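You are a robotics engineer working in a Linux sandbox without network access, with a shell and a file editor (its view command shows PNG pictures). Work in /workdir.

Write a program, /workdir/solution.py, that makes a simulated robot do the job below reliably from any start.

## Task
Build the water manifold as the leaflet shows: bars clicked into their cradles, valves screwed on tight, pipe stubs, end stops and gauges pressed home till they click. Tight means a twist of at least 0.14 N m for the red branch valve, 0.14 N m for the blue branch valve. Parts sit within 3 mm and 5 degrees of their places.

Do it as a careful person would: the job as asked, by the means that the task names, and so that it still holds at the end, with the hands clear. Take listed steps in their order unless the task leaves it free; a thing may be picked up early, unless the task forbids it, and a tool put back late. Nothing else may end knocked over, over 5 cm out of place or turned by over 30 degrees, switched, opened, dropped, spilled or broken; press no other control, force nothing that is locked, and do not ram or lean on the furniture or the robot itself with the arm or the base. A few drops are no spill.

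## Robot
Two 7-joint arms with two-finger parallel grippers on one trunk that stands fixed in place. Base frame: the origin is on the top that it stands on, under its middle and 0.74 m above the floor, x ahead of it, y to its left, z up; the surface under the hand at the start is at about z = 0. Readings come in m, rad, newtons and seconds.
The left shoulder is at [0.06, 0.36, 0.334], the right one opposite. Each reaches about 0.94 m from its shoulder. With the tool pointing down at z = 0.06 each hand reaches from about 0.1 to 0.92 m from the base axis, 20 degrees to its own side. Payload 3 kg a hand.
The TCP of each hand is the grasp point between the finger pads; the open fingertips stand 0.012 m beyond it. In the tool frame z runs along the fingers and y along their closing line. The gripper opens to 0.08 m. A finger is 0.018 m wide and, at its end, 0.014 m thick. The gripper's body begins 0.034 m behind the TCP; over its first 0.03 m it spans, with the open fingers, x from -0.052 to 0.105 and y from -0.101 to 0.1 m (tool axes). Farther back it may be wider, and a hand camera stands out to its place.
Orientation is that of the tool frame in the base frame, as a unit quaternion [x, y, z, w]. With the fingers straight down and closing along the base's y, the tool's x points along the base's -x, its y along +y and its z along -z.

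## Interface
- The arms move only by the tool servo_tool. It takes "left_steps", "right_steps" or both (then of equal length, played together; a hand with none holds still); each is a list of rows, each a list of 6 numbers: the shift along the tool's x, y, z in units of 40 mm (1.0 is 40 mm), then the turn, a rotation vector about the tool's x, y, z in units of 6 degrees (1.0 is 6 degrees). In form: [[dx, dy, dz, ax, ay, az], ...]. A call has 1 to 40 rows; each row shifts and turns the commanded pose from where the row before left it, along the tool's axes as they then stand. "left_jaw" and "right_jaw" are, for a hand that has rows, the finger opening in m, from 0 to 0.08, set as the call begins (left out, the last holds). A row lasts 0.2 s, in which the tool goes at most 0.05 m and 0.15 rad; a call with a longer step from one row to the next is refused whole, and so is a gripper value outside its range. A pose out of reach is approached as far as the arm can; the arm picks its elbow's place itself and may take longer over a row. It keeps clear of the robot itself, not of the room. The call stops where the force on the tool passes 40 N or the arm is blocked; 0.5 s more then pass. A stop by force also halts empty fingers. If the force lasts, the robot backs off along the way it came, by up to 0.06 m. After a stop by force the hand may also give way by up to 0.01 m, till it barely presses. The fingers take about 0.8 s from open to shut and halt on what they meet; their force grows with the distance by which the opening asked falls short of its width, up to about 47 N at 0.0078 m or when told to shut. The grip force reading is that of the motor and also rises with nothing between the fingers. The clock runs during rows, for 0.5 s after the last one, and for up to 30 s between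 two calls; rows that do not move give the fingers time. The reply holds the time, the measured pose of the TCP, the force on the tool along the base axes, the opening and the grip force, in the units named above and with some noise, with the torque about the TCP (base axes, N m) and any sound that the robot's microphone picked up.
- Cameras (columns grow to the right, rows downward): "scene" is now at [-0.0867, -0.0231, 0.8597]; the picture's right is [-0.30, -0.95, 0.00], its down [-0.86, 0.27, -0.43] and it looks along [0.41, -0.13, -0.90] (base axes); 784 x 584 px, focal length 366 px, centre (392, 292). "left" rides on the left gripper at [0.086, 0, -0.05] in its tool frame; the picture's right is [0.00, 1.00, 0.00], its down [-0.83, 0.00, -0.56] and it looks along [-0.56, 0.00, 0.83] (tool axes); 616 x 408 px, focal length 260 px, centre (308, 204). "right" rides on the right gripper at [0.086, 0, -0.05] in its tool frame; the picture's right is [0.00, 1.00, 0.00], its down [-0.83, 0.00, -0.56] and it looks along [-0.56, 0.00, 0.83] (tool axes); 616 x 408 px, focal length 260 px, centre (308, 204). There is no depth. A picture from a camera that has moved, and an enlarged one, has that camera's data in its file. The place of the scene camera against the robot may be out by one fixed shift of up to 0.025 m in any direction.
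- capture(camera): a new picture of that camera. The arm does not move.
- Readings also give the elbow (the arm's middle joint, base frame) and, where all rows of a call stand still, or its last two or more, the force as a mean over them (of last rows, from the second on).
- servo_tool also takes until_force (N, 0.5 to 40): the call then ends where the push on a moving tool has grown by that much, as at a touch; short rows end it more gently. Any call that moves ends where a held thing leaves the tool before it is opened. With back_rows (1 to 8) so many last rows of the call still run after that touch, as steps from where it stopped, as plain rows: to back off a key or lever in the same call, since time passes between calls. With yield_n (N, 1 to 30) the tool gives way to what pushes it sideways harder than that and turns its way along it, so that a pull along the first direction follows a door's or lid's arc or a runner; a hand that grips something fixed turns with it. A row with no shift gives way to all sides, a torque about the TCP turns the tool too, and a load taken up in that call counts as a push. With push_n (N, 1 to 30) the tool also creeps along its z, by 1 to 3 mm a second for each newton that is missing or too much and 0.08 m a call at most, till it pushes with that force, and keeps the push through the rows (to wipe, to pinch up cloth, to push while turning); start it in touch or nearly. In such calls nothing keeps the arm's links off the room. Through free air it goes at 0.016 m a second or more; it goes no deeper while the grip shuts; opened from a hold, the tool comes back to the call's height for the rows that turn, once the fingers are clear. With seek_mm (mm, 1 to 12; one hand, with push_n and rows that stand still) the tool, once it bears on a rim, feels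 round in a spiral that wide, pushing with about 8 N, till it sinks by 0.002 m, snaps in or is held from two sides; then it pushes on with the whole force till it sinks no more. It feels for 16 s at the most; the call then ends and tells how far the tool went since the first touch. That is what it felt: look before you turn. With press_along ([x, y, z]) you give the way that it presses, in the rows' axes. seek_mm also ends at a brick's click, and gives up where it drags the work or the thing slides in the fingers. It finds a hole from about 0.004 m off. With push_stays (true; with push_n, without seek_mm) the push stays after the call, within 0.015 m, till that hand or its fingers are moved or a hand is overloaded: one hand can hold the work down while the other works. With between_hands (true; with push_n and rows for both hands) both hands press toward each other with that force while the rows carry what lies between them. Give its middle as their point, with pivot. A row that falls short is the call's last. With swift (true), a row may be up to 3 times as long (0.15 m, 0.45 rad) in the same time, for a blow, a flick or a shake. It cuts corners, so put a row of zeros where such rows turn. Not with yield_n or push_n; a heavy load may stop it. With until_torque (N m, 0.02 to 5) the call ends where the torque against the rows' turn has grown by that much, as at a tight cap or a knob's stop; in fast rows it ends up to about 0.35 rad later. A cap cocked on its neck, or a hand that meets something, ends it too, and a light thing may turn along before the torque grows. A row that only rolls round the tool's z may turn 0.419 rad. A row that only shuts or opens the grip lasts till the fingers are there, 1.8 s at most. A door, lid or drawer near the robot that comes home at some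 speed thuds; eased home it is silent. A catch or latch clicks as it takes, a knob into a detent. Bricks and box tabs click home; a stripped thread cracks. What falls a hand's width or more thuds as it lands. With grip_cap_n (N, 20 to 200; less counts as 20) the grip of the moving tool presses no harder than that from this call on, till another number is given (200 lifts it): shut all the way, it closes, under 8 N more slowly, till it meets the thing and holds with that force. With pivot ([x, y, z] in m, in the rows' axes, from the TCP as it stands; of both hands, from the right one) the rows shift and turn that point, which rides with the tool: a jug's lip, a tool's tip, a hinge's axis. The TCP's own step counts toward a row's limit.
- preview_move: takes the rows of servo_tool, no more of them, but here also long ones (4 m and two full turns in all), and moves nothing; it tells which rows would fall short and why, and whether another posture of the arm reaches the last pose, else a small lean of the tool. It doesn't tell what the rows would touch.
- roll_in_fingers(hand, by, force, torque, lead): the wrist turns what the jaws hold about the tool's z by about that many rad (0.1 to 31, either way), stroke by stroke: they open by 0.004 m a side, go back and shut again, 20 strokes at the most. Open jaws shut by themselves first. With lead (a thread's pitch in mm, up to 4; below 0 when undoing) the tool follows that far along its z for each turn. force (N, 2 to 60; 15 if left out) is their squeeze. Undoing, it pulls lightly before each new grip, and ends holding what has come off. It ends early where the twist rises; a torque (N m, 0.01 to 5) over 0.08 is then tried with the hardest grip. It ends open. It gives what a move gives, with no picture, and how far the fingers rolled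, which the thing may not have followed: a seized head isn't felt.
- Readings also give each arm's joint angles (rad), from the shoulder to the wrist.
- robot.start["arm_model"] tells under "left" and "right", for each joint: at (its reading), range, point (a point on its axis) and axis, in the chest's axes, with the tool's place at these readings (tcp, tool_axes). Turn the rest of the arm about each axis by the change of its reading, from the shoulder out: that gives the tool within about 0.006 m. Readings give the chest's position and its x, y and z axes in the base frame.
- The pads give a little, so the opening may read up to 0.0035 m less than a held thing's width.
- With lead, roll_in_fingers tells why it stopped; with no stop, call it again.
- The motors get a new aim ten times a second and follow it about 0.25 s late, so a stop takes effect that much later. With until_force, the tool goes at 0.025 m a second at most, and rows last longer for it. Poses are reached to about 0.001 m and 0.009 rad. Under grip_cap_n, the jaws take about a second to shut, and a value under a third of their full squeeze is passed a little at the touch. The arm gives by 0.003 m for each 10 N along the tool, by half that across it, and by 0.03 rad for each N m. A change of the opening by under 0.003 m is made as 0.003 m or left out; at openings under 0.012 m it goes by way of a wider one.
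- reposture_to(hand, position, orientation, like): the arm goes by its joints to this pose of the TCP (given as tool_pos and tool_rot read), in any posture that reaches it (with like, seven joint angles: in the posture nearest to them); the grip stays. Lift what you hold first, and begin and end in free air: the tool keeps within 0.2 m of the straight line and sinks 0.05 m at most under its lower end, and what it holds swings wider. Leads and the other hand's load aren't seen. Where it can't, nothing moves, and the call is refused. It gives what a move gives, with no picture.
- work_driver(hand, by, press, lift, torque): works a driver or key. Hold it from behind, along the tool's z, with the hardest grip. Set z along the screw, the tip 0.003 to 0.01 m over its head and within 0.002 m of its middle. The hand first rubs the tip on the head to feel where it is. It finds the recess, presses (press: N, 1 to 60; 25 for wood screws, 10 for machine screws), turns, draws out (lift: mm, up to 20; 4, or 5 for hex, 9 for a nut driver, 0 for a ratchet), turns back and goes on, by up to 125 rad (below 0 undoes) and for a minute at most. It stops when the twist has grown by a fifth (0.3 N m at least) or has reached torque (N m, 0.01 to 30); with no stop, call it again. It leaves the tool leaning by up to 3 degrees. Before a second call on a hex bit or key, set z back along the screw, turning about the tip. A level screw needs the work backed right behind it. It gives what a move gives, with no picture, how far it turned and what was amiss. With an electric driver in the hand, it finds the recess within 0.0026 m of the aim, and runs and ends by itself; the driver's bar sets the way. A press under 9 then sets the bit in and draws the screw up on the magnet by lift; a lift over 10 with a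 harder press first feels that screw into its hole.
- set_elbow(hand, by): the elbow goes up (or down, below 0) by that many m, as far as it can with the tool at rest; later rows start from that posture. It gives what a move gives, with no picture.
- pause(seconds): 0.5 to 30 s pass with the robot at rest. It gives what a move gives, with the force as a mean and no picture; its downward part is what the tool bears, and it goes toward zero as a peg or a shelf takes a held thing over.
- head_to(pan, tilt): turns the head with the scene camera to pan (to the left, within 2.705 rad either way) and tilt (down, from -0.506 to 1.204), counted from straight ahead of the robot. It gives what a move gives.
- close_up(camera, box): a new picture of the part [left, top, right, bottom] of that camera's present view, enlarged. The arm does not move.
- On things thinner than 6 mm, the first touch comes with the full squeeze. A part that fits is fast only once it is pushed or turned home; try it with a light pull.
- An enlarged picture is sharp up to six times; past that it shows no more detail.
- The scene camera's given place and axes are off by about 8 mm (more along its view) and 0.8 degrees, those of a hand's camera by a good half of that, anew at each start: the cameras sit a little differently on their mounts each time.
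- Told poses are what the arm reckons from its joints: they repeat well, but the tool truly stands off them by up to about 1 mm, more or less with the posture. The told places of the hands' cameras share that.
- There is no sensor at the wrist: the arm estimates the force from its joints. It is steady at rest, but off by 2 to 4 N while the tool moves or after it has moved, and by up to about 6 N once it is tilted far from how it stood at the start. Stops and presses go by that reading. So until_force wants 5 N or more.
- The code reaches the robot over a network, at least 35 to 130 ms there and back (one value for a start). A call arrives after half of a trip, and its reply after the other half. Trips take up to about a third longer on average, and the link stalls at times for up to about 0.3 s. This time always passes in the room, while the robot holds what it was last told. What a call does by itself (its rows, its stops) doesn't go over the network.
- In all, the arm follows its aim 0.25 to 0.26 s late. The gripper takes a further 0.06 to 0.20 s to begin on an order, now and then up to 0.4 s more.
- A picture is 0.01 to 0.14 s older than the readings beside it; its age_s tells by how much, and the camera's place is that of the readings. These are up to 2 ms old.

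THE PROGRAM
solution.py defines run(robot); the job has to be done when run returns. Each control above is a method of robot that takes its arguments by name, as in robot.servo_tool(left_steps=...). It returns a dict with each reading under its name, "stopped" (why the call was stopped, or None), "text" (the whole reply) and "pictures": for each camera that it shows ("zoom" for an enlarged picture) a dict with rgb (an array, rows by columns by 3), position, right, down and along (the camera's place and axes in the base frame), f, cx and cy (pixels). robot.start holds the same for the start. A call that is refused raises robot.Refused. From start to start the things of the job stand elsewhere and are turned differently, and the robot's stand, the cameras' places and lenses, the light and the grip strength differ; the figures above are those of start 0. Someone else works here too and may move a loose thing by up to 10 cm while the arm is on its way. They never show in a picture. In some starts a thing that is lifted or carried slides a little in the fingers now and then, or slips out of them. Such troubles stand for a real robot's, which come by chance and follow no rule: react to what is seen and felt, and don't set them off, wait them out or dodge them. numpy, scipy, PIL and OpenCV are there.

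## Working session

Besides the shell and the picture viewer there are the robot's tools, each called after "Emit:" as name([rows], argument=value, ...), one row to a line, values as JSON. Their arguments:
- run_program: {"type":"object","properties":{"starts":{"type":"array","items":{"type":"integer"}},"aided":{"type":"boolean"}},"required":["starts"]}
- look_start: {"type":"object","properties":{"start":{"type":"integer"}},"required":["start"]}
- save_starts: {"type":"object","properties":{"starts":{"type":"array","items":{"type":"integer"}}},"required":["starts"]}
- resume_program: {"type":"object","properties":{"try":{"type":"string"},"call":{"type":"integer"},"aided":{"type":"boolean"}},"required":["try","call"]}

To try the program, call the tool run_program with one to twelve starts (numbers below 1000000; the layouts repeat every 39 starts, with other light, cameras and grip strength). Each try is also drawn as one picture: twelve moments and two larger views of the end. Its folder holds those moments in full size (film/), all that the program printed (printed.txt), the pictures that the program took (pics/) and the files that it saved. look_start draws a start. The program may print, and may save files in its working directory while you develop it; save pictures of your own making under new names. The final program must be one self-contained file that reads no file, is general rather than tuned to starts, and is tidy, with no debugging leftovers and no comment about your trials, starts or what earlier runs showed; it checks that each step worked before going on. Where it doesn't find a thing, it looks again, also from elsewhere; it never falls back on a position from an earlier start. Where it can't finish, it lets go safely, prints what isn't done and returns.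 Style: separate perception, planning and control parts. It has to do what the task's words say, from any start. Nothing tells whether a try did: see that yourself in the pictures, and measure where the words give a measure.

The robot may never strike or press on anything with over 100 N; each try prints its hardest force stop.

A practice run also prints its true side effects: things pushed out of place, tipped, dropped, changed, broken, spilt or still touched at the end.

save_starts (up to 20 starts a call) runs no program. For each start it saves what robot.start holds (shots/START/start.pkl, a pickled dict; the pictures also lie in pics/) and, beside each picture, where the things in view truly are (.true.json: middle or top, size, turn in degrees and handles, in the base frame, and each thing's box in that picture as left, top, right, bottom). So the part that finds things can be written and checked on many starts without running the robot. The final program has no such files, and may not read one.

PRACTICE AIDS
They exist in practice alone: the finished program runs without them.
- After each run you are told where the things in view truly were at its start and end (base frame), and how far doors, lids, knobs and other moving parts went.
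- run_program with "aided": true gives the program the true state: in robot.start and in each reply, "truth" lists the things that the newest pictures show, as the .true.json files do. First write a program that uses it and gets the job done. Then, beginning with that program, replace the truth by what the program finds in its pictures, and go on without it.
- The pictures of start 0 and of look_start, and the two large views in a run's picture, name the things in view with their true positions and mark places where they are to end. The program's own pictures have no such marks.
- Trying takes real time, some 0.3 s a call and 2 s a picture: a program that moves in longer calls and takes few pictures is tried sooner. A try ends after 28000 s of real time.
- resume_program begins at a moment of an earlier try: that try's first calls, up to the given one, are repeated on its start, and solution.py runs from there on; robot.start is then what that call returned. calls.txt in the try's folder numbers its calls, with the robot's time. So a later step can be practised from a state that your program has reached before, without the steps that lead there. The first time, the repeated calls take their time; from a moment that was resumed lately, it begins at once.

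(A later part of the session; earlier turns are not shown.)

```bash
cd /workdir && cat src/00_head.py src/12_parts.py src/30_scene.py
```

```text
"""Builds the water manifold of the leaflet with a two-armed robot."""
import functools
import itertools
from collections import Counter
from dataclasses import dataclass, field

import cv2
import numpy as np
from scipy.spatial import ConvexHull, KDTree
from scipy.spatial.transform import Rotation

MM = 0.001
DEG = np.pi / 180
HANDS = ("left", "right")
EX, EY, EZ = np.eye(3)
ALL_ROUND = np.arange(24) * 15 * DEG


def other(hand):
    return HANDS[hand == "left"]


# ======================================================================================
# Geometry
# ======================================================================================

def without(things, thing):
    return [t for t in things if t is not thing]


def unit(v):
    v = np.asarray(v, float)
    return v / np.maximum(np.linalg.norm(v, axis=-1, keepdims=True), 1e-12)


def wrap(angle):
    return (angle + np.pi) % (2 * np.pi) - np.pi


def rot(axis, angle):
    """Rotation matrices about one unit axis, for one angle or an array of them."""
    k = np.array([[0, -axis[2], axis[1]], [axis[2], 0, -axis[0]], [-axis[1], axis[0], 0]])
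    a = np.asarray(angle, float)[..., None, None]
    return np.eye(3) + np.sin(a) * k + (1 - np.cos(a)) * (k @ k)


def frame(R=np.eye(3), p=(0, 0, 0)):
    """4 x 4 poses from rotations and positions."""
    R, p = np.asarray(R, float), np.asarray(p, float)
    T = np.zeros(np.broadcast_shapes(R.shape[:-2], p.shape[:-1]) + (4, 4))
    T[..., :3, :3], T[..., :3, 3], T[..., 3, 3] = R, p, 1
    return T


def shift(x=0.0, y=0.0, z=0.0):
    return frame(p=(x, y, z))


def spin(axis, angle, point=(0, 0, 0)):
    """Poses that turn about the line through a point."""
    R = rot(axis, angle)
    return frame(R, np.asarray(point, float) - R @ np.asarray(point, float))


def turn_onto(u, v):
    """The least turn that brings one direction onto another."""
    return spin(unit(np.cross(u, v)), np.arccos(np.clip(unit(u) @ unit(v), -1, 1)))


def twist(v):
    """The pose of a small step: three shifts and a rotation vector."""
    return frame(Rotation.from_rotvec(v[3:]).as_matrix(), v[:3])


def inverse(T):
    Rt = np.swapaxes(T[..., :3, :3], -1, -2)
    return frame(Rt, -(Rt @ T[..., :3, 3:])[..., 0])


def carry(T, points):
    """Points (n x 3, or a single one) moved by one pose or a stack of poses."""
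    points = np.asarray(points, float)
    if points.ndim == 1:
        return T[..., :3, :3] @ points + T[..., :3, 3]
    return points @ np.swapaxes(T[..., :3, :3], -1, -2) + T[..., None, :3, 3]


def rotvec(R):
    return Rotation.from_matrix(R).as_rotvec()


def gap(A, B):
    """Distance and angle between two poses."""
    return np.linalg.norm(A[:3, 3] - B[:3, 3]), np.linalg.norm(rotvec(A[:3, :3].T @ B[:3, :3]))


def between(A, B, n):
    """n poses on the straight way from A to B, the last being B."""
    s = np.arange(1, n + 1)[:, None] / n
    turn = Rotation.from_rotvec(s * rotvec(A[:3, :3].T @ B[:3, :3])).as_matrix()
    return frame(A[:3, :3] @ turn, A[:3, 3] + s * (B[:3, 3] - A[:3, 3]))


def within(points, area, margin=0.0):
    """Whether points lie over an area, given by two corners, and this far from its edge."""
    xy = np.asarray(points)[..., :2]
    return ((xy > np.add(area[0], margin)) & (xy < np.subtract(area[1], margin))).all(-1)


def heading(v):
    return np.arctan2(v[1], v[0])


def flat(angle):
    return np.array([np.cos(angle), np.sin(angle), 0.0])


def pointing_down(yaw):
    """Tool axes with the fingers straight down; the hand camera looks toward the yaw."""
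    return rot(EZ, yaw) @ np.diag([-1.0, 1.0, -1.0])


def raised(T, height):
    return shift(z=height) @ T


# ======================================================================================
# The things of the job
# ======================================================================================

ROWS = {RED: -47.3 * MM, BLUE: 47.3 * MM}  # the bars' places across the board
BOARD_TOP, CRADLE_FLOOR = 12 * MM, 20 * MM
STUD_PITCH = 80 * MM
BAR_TOP, STUD_TOP, VALVE_TOP = 28 * MM, 40 * MM, 58 * MM
RACK_HOLES, RACK_FLOOR, RACK_TOP = (-60 * MM, 0.0, 60 * MM), 5 * MM, 25 * MM
LENGTHS = {"short stub": 70 * MM, "long stub": 100 * MM}
PARTS = Counter({("end stop", BRASS): 4, ("gauge", WHITE): 2, **{
    (kind, colour): count for colour in ROWS for kind, count in
    (("bar", 1), ("valve", 3), ("short stub", 2), ("long stub", 1))}})
ROUND = ("short stub", "long stub", "end stop", "gauge")
ON_SIDE = spin(EY, np.pi / 2)  # lays a thing's z along x


def board_shape():
    solids = [box(WOOD, (-88.3, 88.3), (-150, 150), (0, 12))]
    for (colour, x), end in itertools.product(ROWS.items(), (1, -1)):
        at = shift(x / MM)
        solids += [box(colour, (-19, 19), (end * 90.8, end * 120.4), (12, 19.5), at),
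                   box(colour, (-19, 19), (end * 116, end * 120.4), (19.5, 30.3), at)]
        solids += [box(colour, (side * 14.8, side * 19), (end * 90.8, end * 116), (19.5, 35), at) for side in (1, -1)]
    return Shape(solids, 5 * MM)


def bar_shape(colour):
    ends = (-115, -50.3, -30.3, 30.3, 50.3, 115)
    solids = [box(colour if k % 2 else BRASS, ends[k:k + 2], (-14, 14), (0, 27.5)) for k in range(5)]
    return Shape(solids + [rod(BRASS, 10, 27.5, 40, 16, shift(x)) for x in (-80, 0, 80)])


def valve_shape(colour):
    """The lever stands out along x."""
    return Shape([rod(BRASS, 16.17, 0, 14, 6), rod(BRASS, 12.9, 14, 39), rod(BRASS, 12, 39, 53.3),
                  rod(colour, 12.6, 53.3, 58), rod(BRASS, 9.6, 57, 58.1),
                  rod(BRASS, 4.2, 12, 18, 8, shift(z=28) @ ON_SIDE),
                  Solid(colour, [(x, y * (5 - cut), 28 + z * (15.3 - cut)) for x, cut in
                                 ((18, 1.2), (19.3, 0), (22.9, 0), (24.2, 1.2)) for y in (1, -1) for z in (1, -1)])])


def leaflet_shape():
    """The card, which faces -x, and the room that its easel takes."""
    card = box(WHITE, (0, 1), (-214, 214), (0, 306), shift(z=2) @ spin(EY, 30 * DEG))
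    easel = Solid(ANY, [(x, y, z) for x, z in ((2, 0), (155, 265), (170, 0)) for y in (-212, 212)])
    return Shape([card, easel], 8 * MM)


def arm_foot_shape():
    """The fixed foot of an arm with the column above it, a little larger than it is."""
    plate = [(x, side * y, z) for x, y in ((78, 20), (60, 55), (10, 83), (-60, 100), (-160, 66))
             for side in (1, -1) for z in (0, 25)]
    hood = lathe(ANY, [(74, 0), (74, 60), (64, 145)], 16).corners / MM
    return Shape([Solid(ANY, np.r_[plate, hood, [(-130, 55, 115), (-130, -55, 115)]]), rod(ANY, 63, 145, 250, 16)], 7 * MM)


def mast_shape():
    """The post of the scene camera, with room for its head."""
    neck = Solid(ANY, [(x, y, z) for front, z in ((42, 70), (16, 220)) for x in (-170, front) for y in (-40, 40)])
    return Shape([rod(ANY, 54, 0, 70, 12), neck, box(ANY, (-170, 20), (-40, 40), (220, 700)),
                  box(ANY, (-200, 40), (-130, 130), (700, 960))], 12 * MM)


@functools.cache
def shape_of(kind, colour):
    if kind in LENGTHS:
        length = LENGTHS[kind] / MM
        return Shape([rod(colour, 8, 0, length), rod(ANY, 6, -0.02, 1, 12), rod(ANY, 6, length - 1, length + 0.02, 12)], 3 * MM)
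    return {"board": board_shape,
            "leaflet": leaflet_shape,
            "arm foot": arm_foot_shape,
            "mast": mast_shape,
            "clutter": lambda: Shape([box(ANY, (-60, 840), (-950, 950), (105, 110))], 25 * MM),
            "back of the bench": lambda: Shape([Solid(ANY, [(x, y, z) for y in (-620, 620) for x, z in
                                                            ((500, 110), (590, 275), (840, 275))])], 25 * MM),
            "bar": lambda: bar_shape(colour),
            "valve": lambda: valve_shape(colour),
            "rack": lambda: Shape([box(WOOD, (-85.3, 85.3), (-22.8, 22.8), (0, 24.5))]),
            "end stop": lambda: Shape([rod(ANY, 12.4, 0, 3.5), lathe(BRASS, [(12.3, 3.5), (12.4, 22.5), (10.2, 25)])]),
            "gauge": lambda: Shape([rod(ANY, 12.4, 0, 3.5), rod(BRASS, 12.2, 3.5, 25), rod(ANY, 20.9, 25, 39),
                                    rod(WHITE, 20.5, 39, 40)])}[kind]()


@dataclass
class Rest:
    """A way to rest on the bench, with the range of its distinct turns and a step through them."""
    pose: np.ndarray
    turns: float
    step: float


@functools.cache
def rest_poses(kind):
    def resting(turn, turns=2 * np.pi, step=15 * DEG):
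        shape = shape_of(kind, RED)
        x, y, _ = carry(turn, shape.middle)
        return Rest(shift(-x, -y, -carry(turn, shape.corners)[:, 2].min()) @ turn, turns, step)
    upright, over = np.eye(4), spin(EX, np.pi)
    if kind == "bar":
        return [resting(upright, np.pi, 4 * DEG), resting(spin(EX, np.pi / 2), step=4 * DEG)]
    if kind == "valve":
        return [resting(upright, step=30 * DEG), resting(over, step=30 * DEG)] + [
            resting(ON_SIDE @ spin(EZ, roll * DEG)) for roll in (90, -90, 150, -150)]
    if kind in LENGTHS:
        return [resting(ON_SIDE, np.pi, 8 * DEG), resting(upright, DEG)]
    if kind in ("end stop", "gauge"):
        tilt = spin(EY, -19 * DEG if kind == "gauge" else 0)
        return [resting(upright, DEG), resting(over, DEG), resting(tilt @ ON_SIDE, step=20 * DEG)]
    return [resting(upright, np.pi, 5 * DEG) if kind == "rack" else resting(upright, step=6 * DEG)]


@dataclass(eq=False)
class Thing:
    """Something in the room, with its pose in the base frame."""
    kind: str
    colour: int
    pose: np.ndarray
    shape: Shape = None

    def __post_init__(self):
        self.shape = self.shape or shape_of(self.kind, self.colour)

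    def __str__(self):
        return {RED: "red ", BLUE: "blue "}.get(self.colour, "") + self.kind

    @property
    def middle(self):
        return carry(self.pose, self.shape.middle)

    @property
    def axis(self):
        return self.pose[:3, 2]

    @property
    def points(self):
        return carry(self.pose, self.shape.points)

    @property
    def racked(self):
        return self.kind in LENGTHS and self.axis[2] > 0.9 and self.pose[2, 3] > RACK_FLOOR / 2


@functools.cache
def hand_shape(opening_mm):
    """The gripper in the tool's frame: two fingers, body, box and camera."""
    solids = []
    for side in (1, -1):
        def finger(outline):
            return Solid(ANY, [(x * half, side * (opening_mm / 2 + y), z) for half, y, z in outline for x in (1, -1)])
        solids += [finger([(9, y, z) for y in (0, 14.3) for z in (-6, 12)]),
                   finger([(9.5, 4, -6), (9.5, 15.5, -2), (10.5, 26.5, -20), (10.5, 26.5, -34), (10.5, 9, -34)])]
    return Shape(solids + [box(ANY, (-21, 21), (-104, 104), (-112, -34)), box(ANY, (-53, -21), (-17, 17), (-82, -44)),
                           box(ANY, (21, 80), (-6, 6), (-100, -68)),
                           box(ANY, (-13, 13), (-15, 15), (-13, 13), shift(93, 0, -66) @ spin(EY, -34 * DEG))])


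# ======================================================================================
# Perception: what is known of the room
# ======================================================================================

class Camera:
    """A hand camera: its place on the tool, and what has been learnt of its mount and colours."""

    def __init__(self, picture, tool):
        self.on_tool = inverse(tool) @ View(picture).told
        self.mount, self.cast = np.eye(4), 0.0

    def view(self, shot):
        view = View(shot.picture, self.mount, self.cast)
        fingers = hand_shape(round(shot.opening / MM)).solids[:4]
        view.mask_robot([carry(view.told @ inverse(self.on_tool), f.corners) for f in fingers], shot.balls)
        return view

    def overhead(self, place, yaws):
        """Tool poses that hold the camera at a place, looking straight down."""
        return frame(rot(EZ, yaws) @ np.diag([1.0, -1.0, -1.0]), place) @ inverse(self.on_tool)


@dataclass
class Shot:
    """A picture, with the opening of its hand and the balls that cover the arms."""
    picture: dict
    opening: float
    balls: np.ndarray


class Scene:
    """The things in the room: fixed ones, loose ones, and those mounted on the board."""

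    def __init__(self, feet):
        self.fixed = [Thing("mast", ANY, np.eye(4))] + [Thing("arm foot", ANY, frame(p=foot)) for foot in feet]
        self.unseen = [Thing(kind, ANY, np.eye(4)) for kind in ("clutter", "back of the bench")]
        self.board, self.loose, self.mounted = None, [], []
        self.bench = np.array([(-0.06, -0.42), (0.8, 0.42)])

    @property
    def things(self):
        return self.fixed + self.mounted + self.loose

    def set_board(self, board):
        self.board = board
        self.fixed.append(board)
        self.bench = board.pose[:2, 3] + np.array([(-0.375, -0.675), (0.515, 0.675)])

    def area(self, middle, reach):
        """The part of the bench round a place, or all of it."""
        return self.bench if middle is None else np.clip(middle[:2] + np.array([[-reach], [reach]]), *self.bench)

    def update(self, views, middle=None, reach=0.0, held=()):
        """Brings the loose things, or those round one place, up to date with new pictures."""
        def known():
            return self.things + list(held)

        def in_sight(thing):
            usable = [view for view in views if view.steep(thing.middle)]
            return within(thing.middle, self.area(middle, reach)) and agreement(thing, usable, known())[2] > 0.4
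        former = list(filter(in_sight, self.loose))
        self.loose = [t for t in self.loose if t not in former]
        racks, stubs = [t for t in former if t.kind == "rack"], [t for t in former if t.racked]
        area = self.area(middle, reach + 0.12)
        self.loose += discover(views, [("rack", WOOD)], known() + stubs, area, racks)
        for rack in [t for t in self.loose if t.kind == "rack"]:
            self.loose += stubs_in(rack, views, known(), stubs)
        self.loose += discover(views, list(PARTS), known(), area, [t for t in former if t not in racks + stubs])

    def confirm(self, thing, views):
        """Fits one loose thing to new pictures, and tells whether they bear it out."""
        fit_on_bench(thing, views, self.things)
        return merit(thing, views, self.things, 0.25) > 0

    def add_strays(self, views, middle=None, reach=0.0):
        """Seeks the missing parts on top of the other things."""
        for kind, colour in self.missing():
            stray = find_stray(kind, colour, views, self.things, self.area(middle, reach))
            self.loose += [stray] if stray else []

    def missing(self):
        return PARTS - Counter((t.kind, t.colour) for t in self.things)

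    def on_board(self, thing):
        return self.board.shape.distance(carry(inverse(self.board.pose), [(*thing.middle[:2], BOARD_TOP / 2)]))[0] < 0
```

```bash
cd /workdir && cat src/42_room.py src/44_station.py src/46_grasp.py
```

```text
# ======================================================================================
# Planning: free ways for an arm
# ======================================================================================

AMPLE = 30 * MM  # more clearance than this is not worked out
LINK_MARGIN = 12 * MM  # the links keep this much farther off than the hand
SELF_MARGIN = 22 * MM  # the robot keeps this far from itself
ROUND_FOOT = Shape([rod(ANY, 99, 0, 250)], 8 * MM)  # and lets no hand this near to an arm's foot


@dataclass
class Load:
    """What a hand is like on a way: its opening, and the thing in it with its pose in the tool's frame."""
    opening: float
    thing: Thing = None
    hold: np.ndarray = None

    def shape(self):
        return hand_shape(round(self.opening / MM))

    def points(self):
        points = self.thing.shape.points
        return carry(self.hold, points[::1 + len(points) // 300])


def apart(links, tools, load, theirs):
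    """Room that an arm's links, hand and load have from other balls of the robot, less the margins."""
    spans = np.linalg.norm(links[:, :, None, :3] - theirs[:, None, :, :3], axis=-1)
    free = (spans - links[:, :, None, 3] - theirs[:, None, :, 3]).min((1, 2)) - SELF_MARGIN
    middles = ((theirs[..., :3] - tools[:, None, :3, 3]) @ tools[:, :3, :3]).reshape(-1, 3)
    distance = load.shape.distance(middles) - SELF_MARGIN
    if load.thing:
        distance = np.minimum(distance, load.thing.shape.distance(carry(inverse(load.hold), middles)) - LINK_MARGIN)
    return np.minimum(free, (distance.reshape(len(tools), -1) - theirs[..., 3]).min(1))


class Room:
    """What one arm has to keep clear of; the other arm may stand in any of several postures."""

    def __init__(self, arm, things, other_balls, bench):
        self.arm, self.other_balls, self.bench = arm, other_balls, bench
        self.points = np.concatenate([t.points for t in things])
        self.tree = KDTree(self.points)
        self.hand_points = np.concatenate([self.points] + [ROUND_FOOT.points + arm.foot * (1, side, 1) for side in (1, -1)])

    def hand_clearance(self, tools, load):
        """Room between the hand and the things, and between the hand and the bench, for each pose."""
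        corners = carry(tools, load.shape.corners)
        low, high = corners.min(1) - AMPLE, corners.max(1) + AMPLE
        points = self.hand_points[((self.hand_points > low.min(0)) & (self.hand_points < high.max(0))).all(1)]
        free = np.full(len(tools), AMPLE)
        for k, T in enumerate(tools):
            near = points[((points > low[k]) & (points < high[k])).all(1)]
            near = (near - T[:3, 3]) @ T[:3, :3]
            near = near[(np.abs(near - load.shape.middle) < np.ptp(load.shape.corners, axis=0) / 2 + AMPLE).all(1)]
            if len(near):
                free[k] = min(AMPLE, load.shape.distance(near).min())
        return free, corners[..., 2].min(1)

    def nearest(self, points, limit=AMPLE):
        return np.minimum(self.tree.query(points, distance_upper_bound=limit)[0], limit)

    def link_clearance(self, q, load):
        """Room round the links, and between the hand and the robot, less the margins."""
        balls, tools = self.arm.balls(q), self.arm.tool_pose(q)
        links = balls[:, :-len(HAND_BALLS)]
        far = links[:, self.arm.ball_links[:links.shape[1]] >= 2]
        free = (self.nearest(far[..., :3], 0.11) - far[..., 3]).min(1)
        (_, y0), (x1, y1) = self.bench
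        outer = balls[:, self.arm.ball_links >= 2]
        x, y, z, r = np.moveaxis(outer, -1, 0)
        beside = np.maximum(np.minimum(y1 + 0.1 - y, y - y0 + 0.1), np.minimum(z - 0.35, y - y0 + 0.33))
        free = np.minimum.reduce([free, (np.minimum(x1 + 0.02 - x, beside) - r).min(1), (far[..., 2] - far[..., 3]).min(1)])
        from_other = np.full(len(q), -np.inf)
        for theirs in self.other_balls:
            near = from_other < AMPLE
            if near.any():
                from_other[near] = np.maximum(from_other[near], apart(links[near], tools[near], load, theirs[None]))
        from_trunk = apart(links[:, len(ARM_BALLS) - 6:], tools, load, balls[:, self.arm.ball_links <= 1])
        return np.minimum.reduce([free - LINK_MARGIN, from_other, from_trunk])

    def clearance(self, q, load):
        tools = self.arm.tool_pose(q)
        free = [*self.hand_clearance(tools, load), self.link_clearance(q, load)]
        if load.thing:
            points = carry(tools, load.points)
            free += [self.nearest(points).min(1) - 2 * MM, points[..., 2].min(1)]
        return np.minimum.reduce(free)


class Router:
    """Finds a way in joint space that keeps well clear, save near its two ends."""
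    WANTED = 24 * MM

    def __init__(self, room, load, start, goal):
        self.room, self.arm, self.load, self.start, self.goal = room, room.arm, load, start, goal
        ends = np.array([start, goal])
        self.end_tools = self.arm.tool_pose(ends)
        self.end_free = room.clearance(ends, load) - 2 * MM
        self.most_tilt = max(np.arccos(-self.end_tools[:, 2, 2].clip(-1, 1)).max() + 0.3, 1.2)
        self.known = {}

    def steps(self, a, b):
        n = int(np.abs(b - a) @ (0.7, 0.7, 0.5, 0.5, 0.25, 0.25, 0.13) / 0.016) + 2
        return a + np.linspace(0, 1, n)[:, None] * (b - a)

    def free(self, a, b):
        key = a.tobytes() + b.tobytes()
            q = self.steps(a, b)
            self.known[key] = self.all_free(q[len(q) // 2 % 5::5]) and self.all_free(q)

    def all_free(self, q):
        tools = self.arm.tool_pose(q)
        from_ends = np.linalg.norm(tools[:, None, :3, 3] - self.end_tools[:, :3, 3], axis=-1)
        wanted = np.minimum((self.end_free + 0.15 * np.maximum(from_ends - 0.05, 0)).min(1), self.WANTED)
        if self.load.thing:
            over_bench = within(tools[:, :3, 3], self.room.bench)
            if not over_bench.all() or np.arccos(-tools[:, 2, 2].clip(-1, 1)).max() > self.most_tilt:
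                return False
        return bool((self.room.clearance(q, self.load) >= wanted).all())

    def ladder(self, q):
        """A posture, and the same with the tool raised ever higher."""
        rungs, tool = [q], self.arm.tool_pose(q)
        for height in (0.04, 0.08, 0.13, 0.19, 0.26):
            rungs.append(self.arm.follow(rungs[-1][None], raised(tool, height)[None])[0][0])
            if not self.free(rungs[-2], rungs[-1]):
                return rungs[:-1]
        return rungs

    def route(self):
        """Postures from the start to the goal, or None."""
        if self.free(self.start, self.goal):
            return [self.start, self.goal]
        up, down = self.ladder(self.start), self.ladder(self.goal)
        pairs = sorted(itertools.product(range(len(up)), range(len(down))), key=lambda p: sum(p) + max(p))
        for i, j in pairs:
            if self.free(up[i], down[j]):
                return self.shorten(up[:i + 1] + down[j::-1])
        for i, j in pairs[::3]:
            middle = (up[i] + down[j]) / 2
            for q2, q4 in ((0.0, 2.3), (-0.4, 2.3), (-0.6, 2.0)):
                via = np.array([middle[0], q2, 0, q4, 0, np.pi - q4 - q2, middle[6]])
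                if self.free(up[i], via) and self.free(via, down[j]):
                    return self.shorten(up[:i + 1] + [via] + down[j::-1])
        return self.grow(up, down)

    def grow(self, up, down):
        """Grows a random tree from each end till the two meet."""
        random = np.random.default_rng(0)
        trees = [[ladder[:k + 1] for k in range(len(ladder))] for ladder in (up, down)]
        for k in range(500):
            ours, theirs = trees[k % 2], trees[1 - k % 2]
            share = random.random(7)
            aim = share * self.start + (1 - share) * self.goal + random.normal(0, 0.6, 7)
            aim = aim.clip(self.arm.low + 0.05, self.arm.high - 0.05)
            path = min(ours, key=lambda p: np.linalg.norm(p[-1] - aim))
            q = path[-1] + (aim - path[-1]) * min(1, random.uniform(0.2, 1) / np.linalg.norm(aim - path[-1]))
            if self.free(path[-1], q):
                ours.append(path + [q])
                other = min(theirs, key=lambda p: np.linalg.norm(p[-1] - q))
                if self.free(q, other[-1]):
                    whole = ours[-1] + other[::-1]
                    return self.shorten(whole[::-1] if k % 2 else whole)
        return None

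    def shorten(self, path):
        short, k = [path[0]], 0
        while k < len(path) - 1:
            k = next(j for j in range(len(path) - 1, k, -1) if j == k + 1 or self.free(path[k], path[j]))
            short.append(path[k])
        return short


# ======================================================================================
# Planning: where a hand can work
# ======================================================================================

@dataclass
class Station:
    """A tool pose to work at, the posture there, and the one from which the hand comes straight down."""
    hand: str
    tool: np.ndarray
    lift: float
    low: np.ndarray
    posture: np.ndarray
    cost: float

    @property
    def hover(self):
        return raised(self.tool, self.lift)


def crowding(room, tools, load, lift, least=2 * MM):
    """What it costs to bring the hand down to these poses past the things; inf where it can't."""
    cost = np.zeros(len(tools))
    for height in np.r_[0, np.arange(0.02, lift + 0.019, 0.02)]:
        ok = np.flatnonzero(np.isfinite(cost))
        if len(ok):
            free, over_bench = room.hand_clearance(raised(tools[ok], height), load)
            tight = np.where((free > least) & (over_bench > 1.2 * MM), 5 * np.exp(-(free - 2 * MM) / (4 * MM)), np.inf)
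            cost[ok] = np.maximum(cost[ok], tight)
    return cost


def stations(room, tools, load, lift, now):
    """The best station for each tool pose, or None; `now` is the arm's present posture."""
    arm, best = room.arm, [None] * len(tools)
    costs = crowding(room, tools, load, lift)
    usable = np.flatnonzero(np.isfinite(costs))
    if not len(usable):
        return best
    index, q = arm.postures(tools[usable])
    keep = arm.margin(q) > 0.03
    index, q = usable[index[keep]], q[keep]
    travel = 0.03 * ((q - now) ** 2 @ (2, 2, 2, 1, 1, 1, 0.3))
    order = np.lexsort((arm.strain(q) + travel, index))
    index, q, travel = index[order], q[order], travel[order]
    rank = np.arange(len(index)) - np.searchsorted(index, index)
    for first, last in ((0, 2), (2, 8), (8, 32)):
        chosen = np.flatnonzero((rank >= first) & (rank < last) & np.array([b is None for b in best])[index])
        posture, worst = q[chosen], np.zeros(len(chosen))
        for height in np.linspace(0, lift, int(lift / 0.03) + 2):
            if not len(chosen):
                break
            posture, reached = arm.follow(posture, raised(tools[index[chosen]], height))
            free = room.link_clearance(posture, load)
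            worst = np.maximum(worst, arm.strain(posture) + 3 * np.exp(-np.maximum(free, 0) / (10 * MM)))
            ok = reached & (arm.margin(posture) > 0.02) & (free > 0)
            chosen, posture, worst = chosen[ok], posture[ok], worst[ok]
        for k, low, high, cost in zip(index[chosen], q[chosen], posture, worst + travel[chosen] + costs[index[chosen]]):
            if best[k] is None or cost < best[k].cost:
                best[k] = Station(arm.hand, tools[k], lift, low, high, cost)
    return best


def cheapest(options):
    return min((o for o in options if o is not None), key=lambda o: o.cost, default=None)


# ======================================================================================
# Planning: ways to take hold
# ======================================================================================

# How high on a part's axis the TCP lies when it takes the part from above, and the width there.
TOP_GRIPS = {"bar": (41.5 * MM, 20 * MM), "valve": (57 * MM, 24.5 * MM), "short stub": (60 * MM, 16 * MM),
             "long stub": (90 * MM, 16 * MM), "end stop": (18 * MM, 24.8 * MM), "gauge": (33 * MM, 42 * MM)}
LEANS = np.array([0, 15, -15, 30, -30, 45]) * DEG
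RIGHTING_LEANS = np.array([44, 39, 48, -28, -23, -31]) * DEG
TIP_GAP = 2.2 * MM  # the fingertips keep this far above what a thing rests on


@dataclass
class Grasp:
    """A tool pose in which a hand takes a thing as it rests."""
    tool: np.ndarray
    width: float
    cost: float
    lifts: bool = True  # if not, it is only good for sliding the thing
    hold: np.ndarray = None  # the thing's pose in the tool's frame, once the pads have squared it

    @property
    def opening(self):
        return min(self.width + 13 * MM, 80 * MM)


def standing(thing):
    return bool(thing.axis[2] > 0.9)


def finger_reach(lean):
    """How far the fingertips of a leaning hand stand below its TCP, and beside it."""
    c, s = np.cos(lean), abs(np.sin(lean))
    return 12 * MM * c + 9 * MM * s, 12 * MM * s + 9 * MM * c


def grasp_at(place, floor, yaw, lean, width, cost):
    """A grasp with the hand leant toward the yaw (which lifts its camera) and its fingertips above a floor."""
    height = max(place[2], floor + finger_reach(lean)[0] + TIP_GAP)
    return Grasp(frame(pointing_down(yaw) @ rot(EY, lean), (*place[:2], height)), width, cost)


def grasps_from_above(thing, floor):
    """Grasps of the upper end of a thing that stands on either end."""
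    height, width = TOP_GRIPS[thing.kind]
    leans, cost = LEANS, 0.0
    if thing.kind == "bar":
        floor, cost = floor + BAR_TOP - 0.5 * MM, 3.0
    elif not standing(thing):
        height, width = 5 * MM, 30 * MM if thing.kind == "valve" else 24.8 * MM
        leans = np.r_[LEANS, 50 * DEG, 58 * DEG]
    place = carry(thing.pose, height * EZ)
    return [grasp_at(place, floor, yaw, lean, width, cost + 5 * abs(lean)) for lean in leans for yaw in ALL_ROUND]


def grasps_across(thing, floor, place, width, direction, cost):
    """Grasps whose fingers close square to a direction."""
    return [grasp_at(carry(thing.pose, place), floor, heading(direction) + turn, lean, width, cost + 5 * abs(lean))
            for turn in (0, np.pi) for lean in LEANS]


def righting_grasps(thing, floor):
    """Grasps of a lying thing's top end, leant so that a quarter turn of the hand stands it up."""
    height, width = TOP_GRIPS[thing.kind]
    found = []
    for lean in RIGHTING_LEANS:
        beside = finger_reach(lean)[1]
        along = {"bar": BAR_TOP + 2 * MM + beside, "valve": 45.8 * MM + beside, "end stop": 22 * MM}.get(thing.kind, height)
        found.append(grasp_at(carry(thing.pose, along * EZ), floor, heading(thing.axis) + np.pi * (lean < 0), lean,
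                              width, 4 * abs(lean - (44 if lean > 0 else -28) * DEG) + (lean < 0)))
    return found


def bar_grasps(bar, floor):
    found = grasps_from_above(bar, floor) if standing(bar) else righting_grasps(bar, floor)
    for x in np.array([0, 20, -20, 40, -40, 55, -55, 80, -80, 103, -103]) * MM:
        from_stud = abs((x + STUD_PITCH / 2) % STUD_PITCH - STUD_PITCH / 2)
        width = STUD_TOP if from_stud < 12 * MM and not standing(bar) else BAR_TOP
        place = (x, 0, 18 * MM if standing(bar) else width / 2)
        if standing(bar) or not 5 * MM < from_stud < 22 * MM:
            for grasp in grasps_across(bar, floor, place, width, bar.pose[:3, 0], min(abs(x) / 0.028, 2.5) ** 2):
                grasp.lifts = abs(x) < 0.06
                found.append(grasp)
    return found


def lying_grasps(thing, floor):
    height, width = TOP_GRIPS[thing.kind]
    length = thing.shape.corners[:, 2].max()
    found = righting_grasps(thing, floor)
    place = (0, 0, height if thing.kind in ("valve", "gauge") else length / 2)
    found += grasps_across(thing, floor, place, width, thing.axis, 1)
    if thing.kind == "valve":
        found += grasps_across(thing, floor, (0, 0, 1.5 * MM), 31 * MM, thing.axis, 2)
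        if abs(thing.pose[2, 0]) < 0.3:
            found += grasps_across(thing, floor, (5.6 * MM, 0, 28 * MM), 37 * MM, thing.axis, 1)
    sideways = np.cross(thing.axis, EZ)
    for aside in (0, 4 * MM, -4 * MM) if length < 72 * MM else ():
        place = length / 2 * EZ + aside * sideways @ thing.pose[:3, :3]
        found += grasps_across(thing, floor, place, length, sideways, 1.5 + 200 * abs(aside))
    return found


def grasps(thing):
    """All the ways to take a thing, whatever stands round it."""
    ways = bar_grasps if thing.kind == "bar" else grasps_from_above if abs(thing.axis[2]) > 0.8 else lying_grasps
    found = ways(thing, thing.points[:, 2].min())
    for grasp in found:
        hold = inverse(grasp.tool) @ thing.pose
        axis = hold[:3, 2]
        grasp.hold = turn_onto(axis, axis * (EY if abs(axis[1]) > 0.7 else 1 - EY)) @ hold
    return found
```

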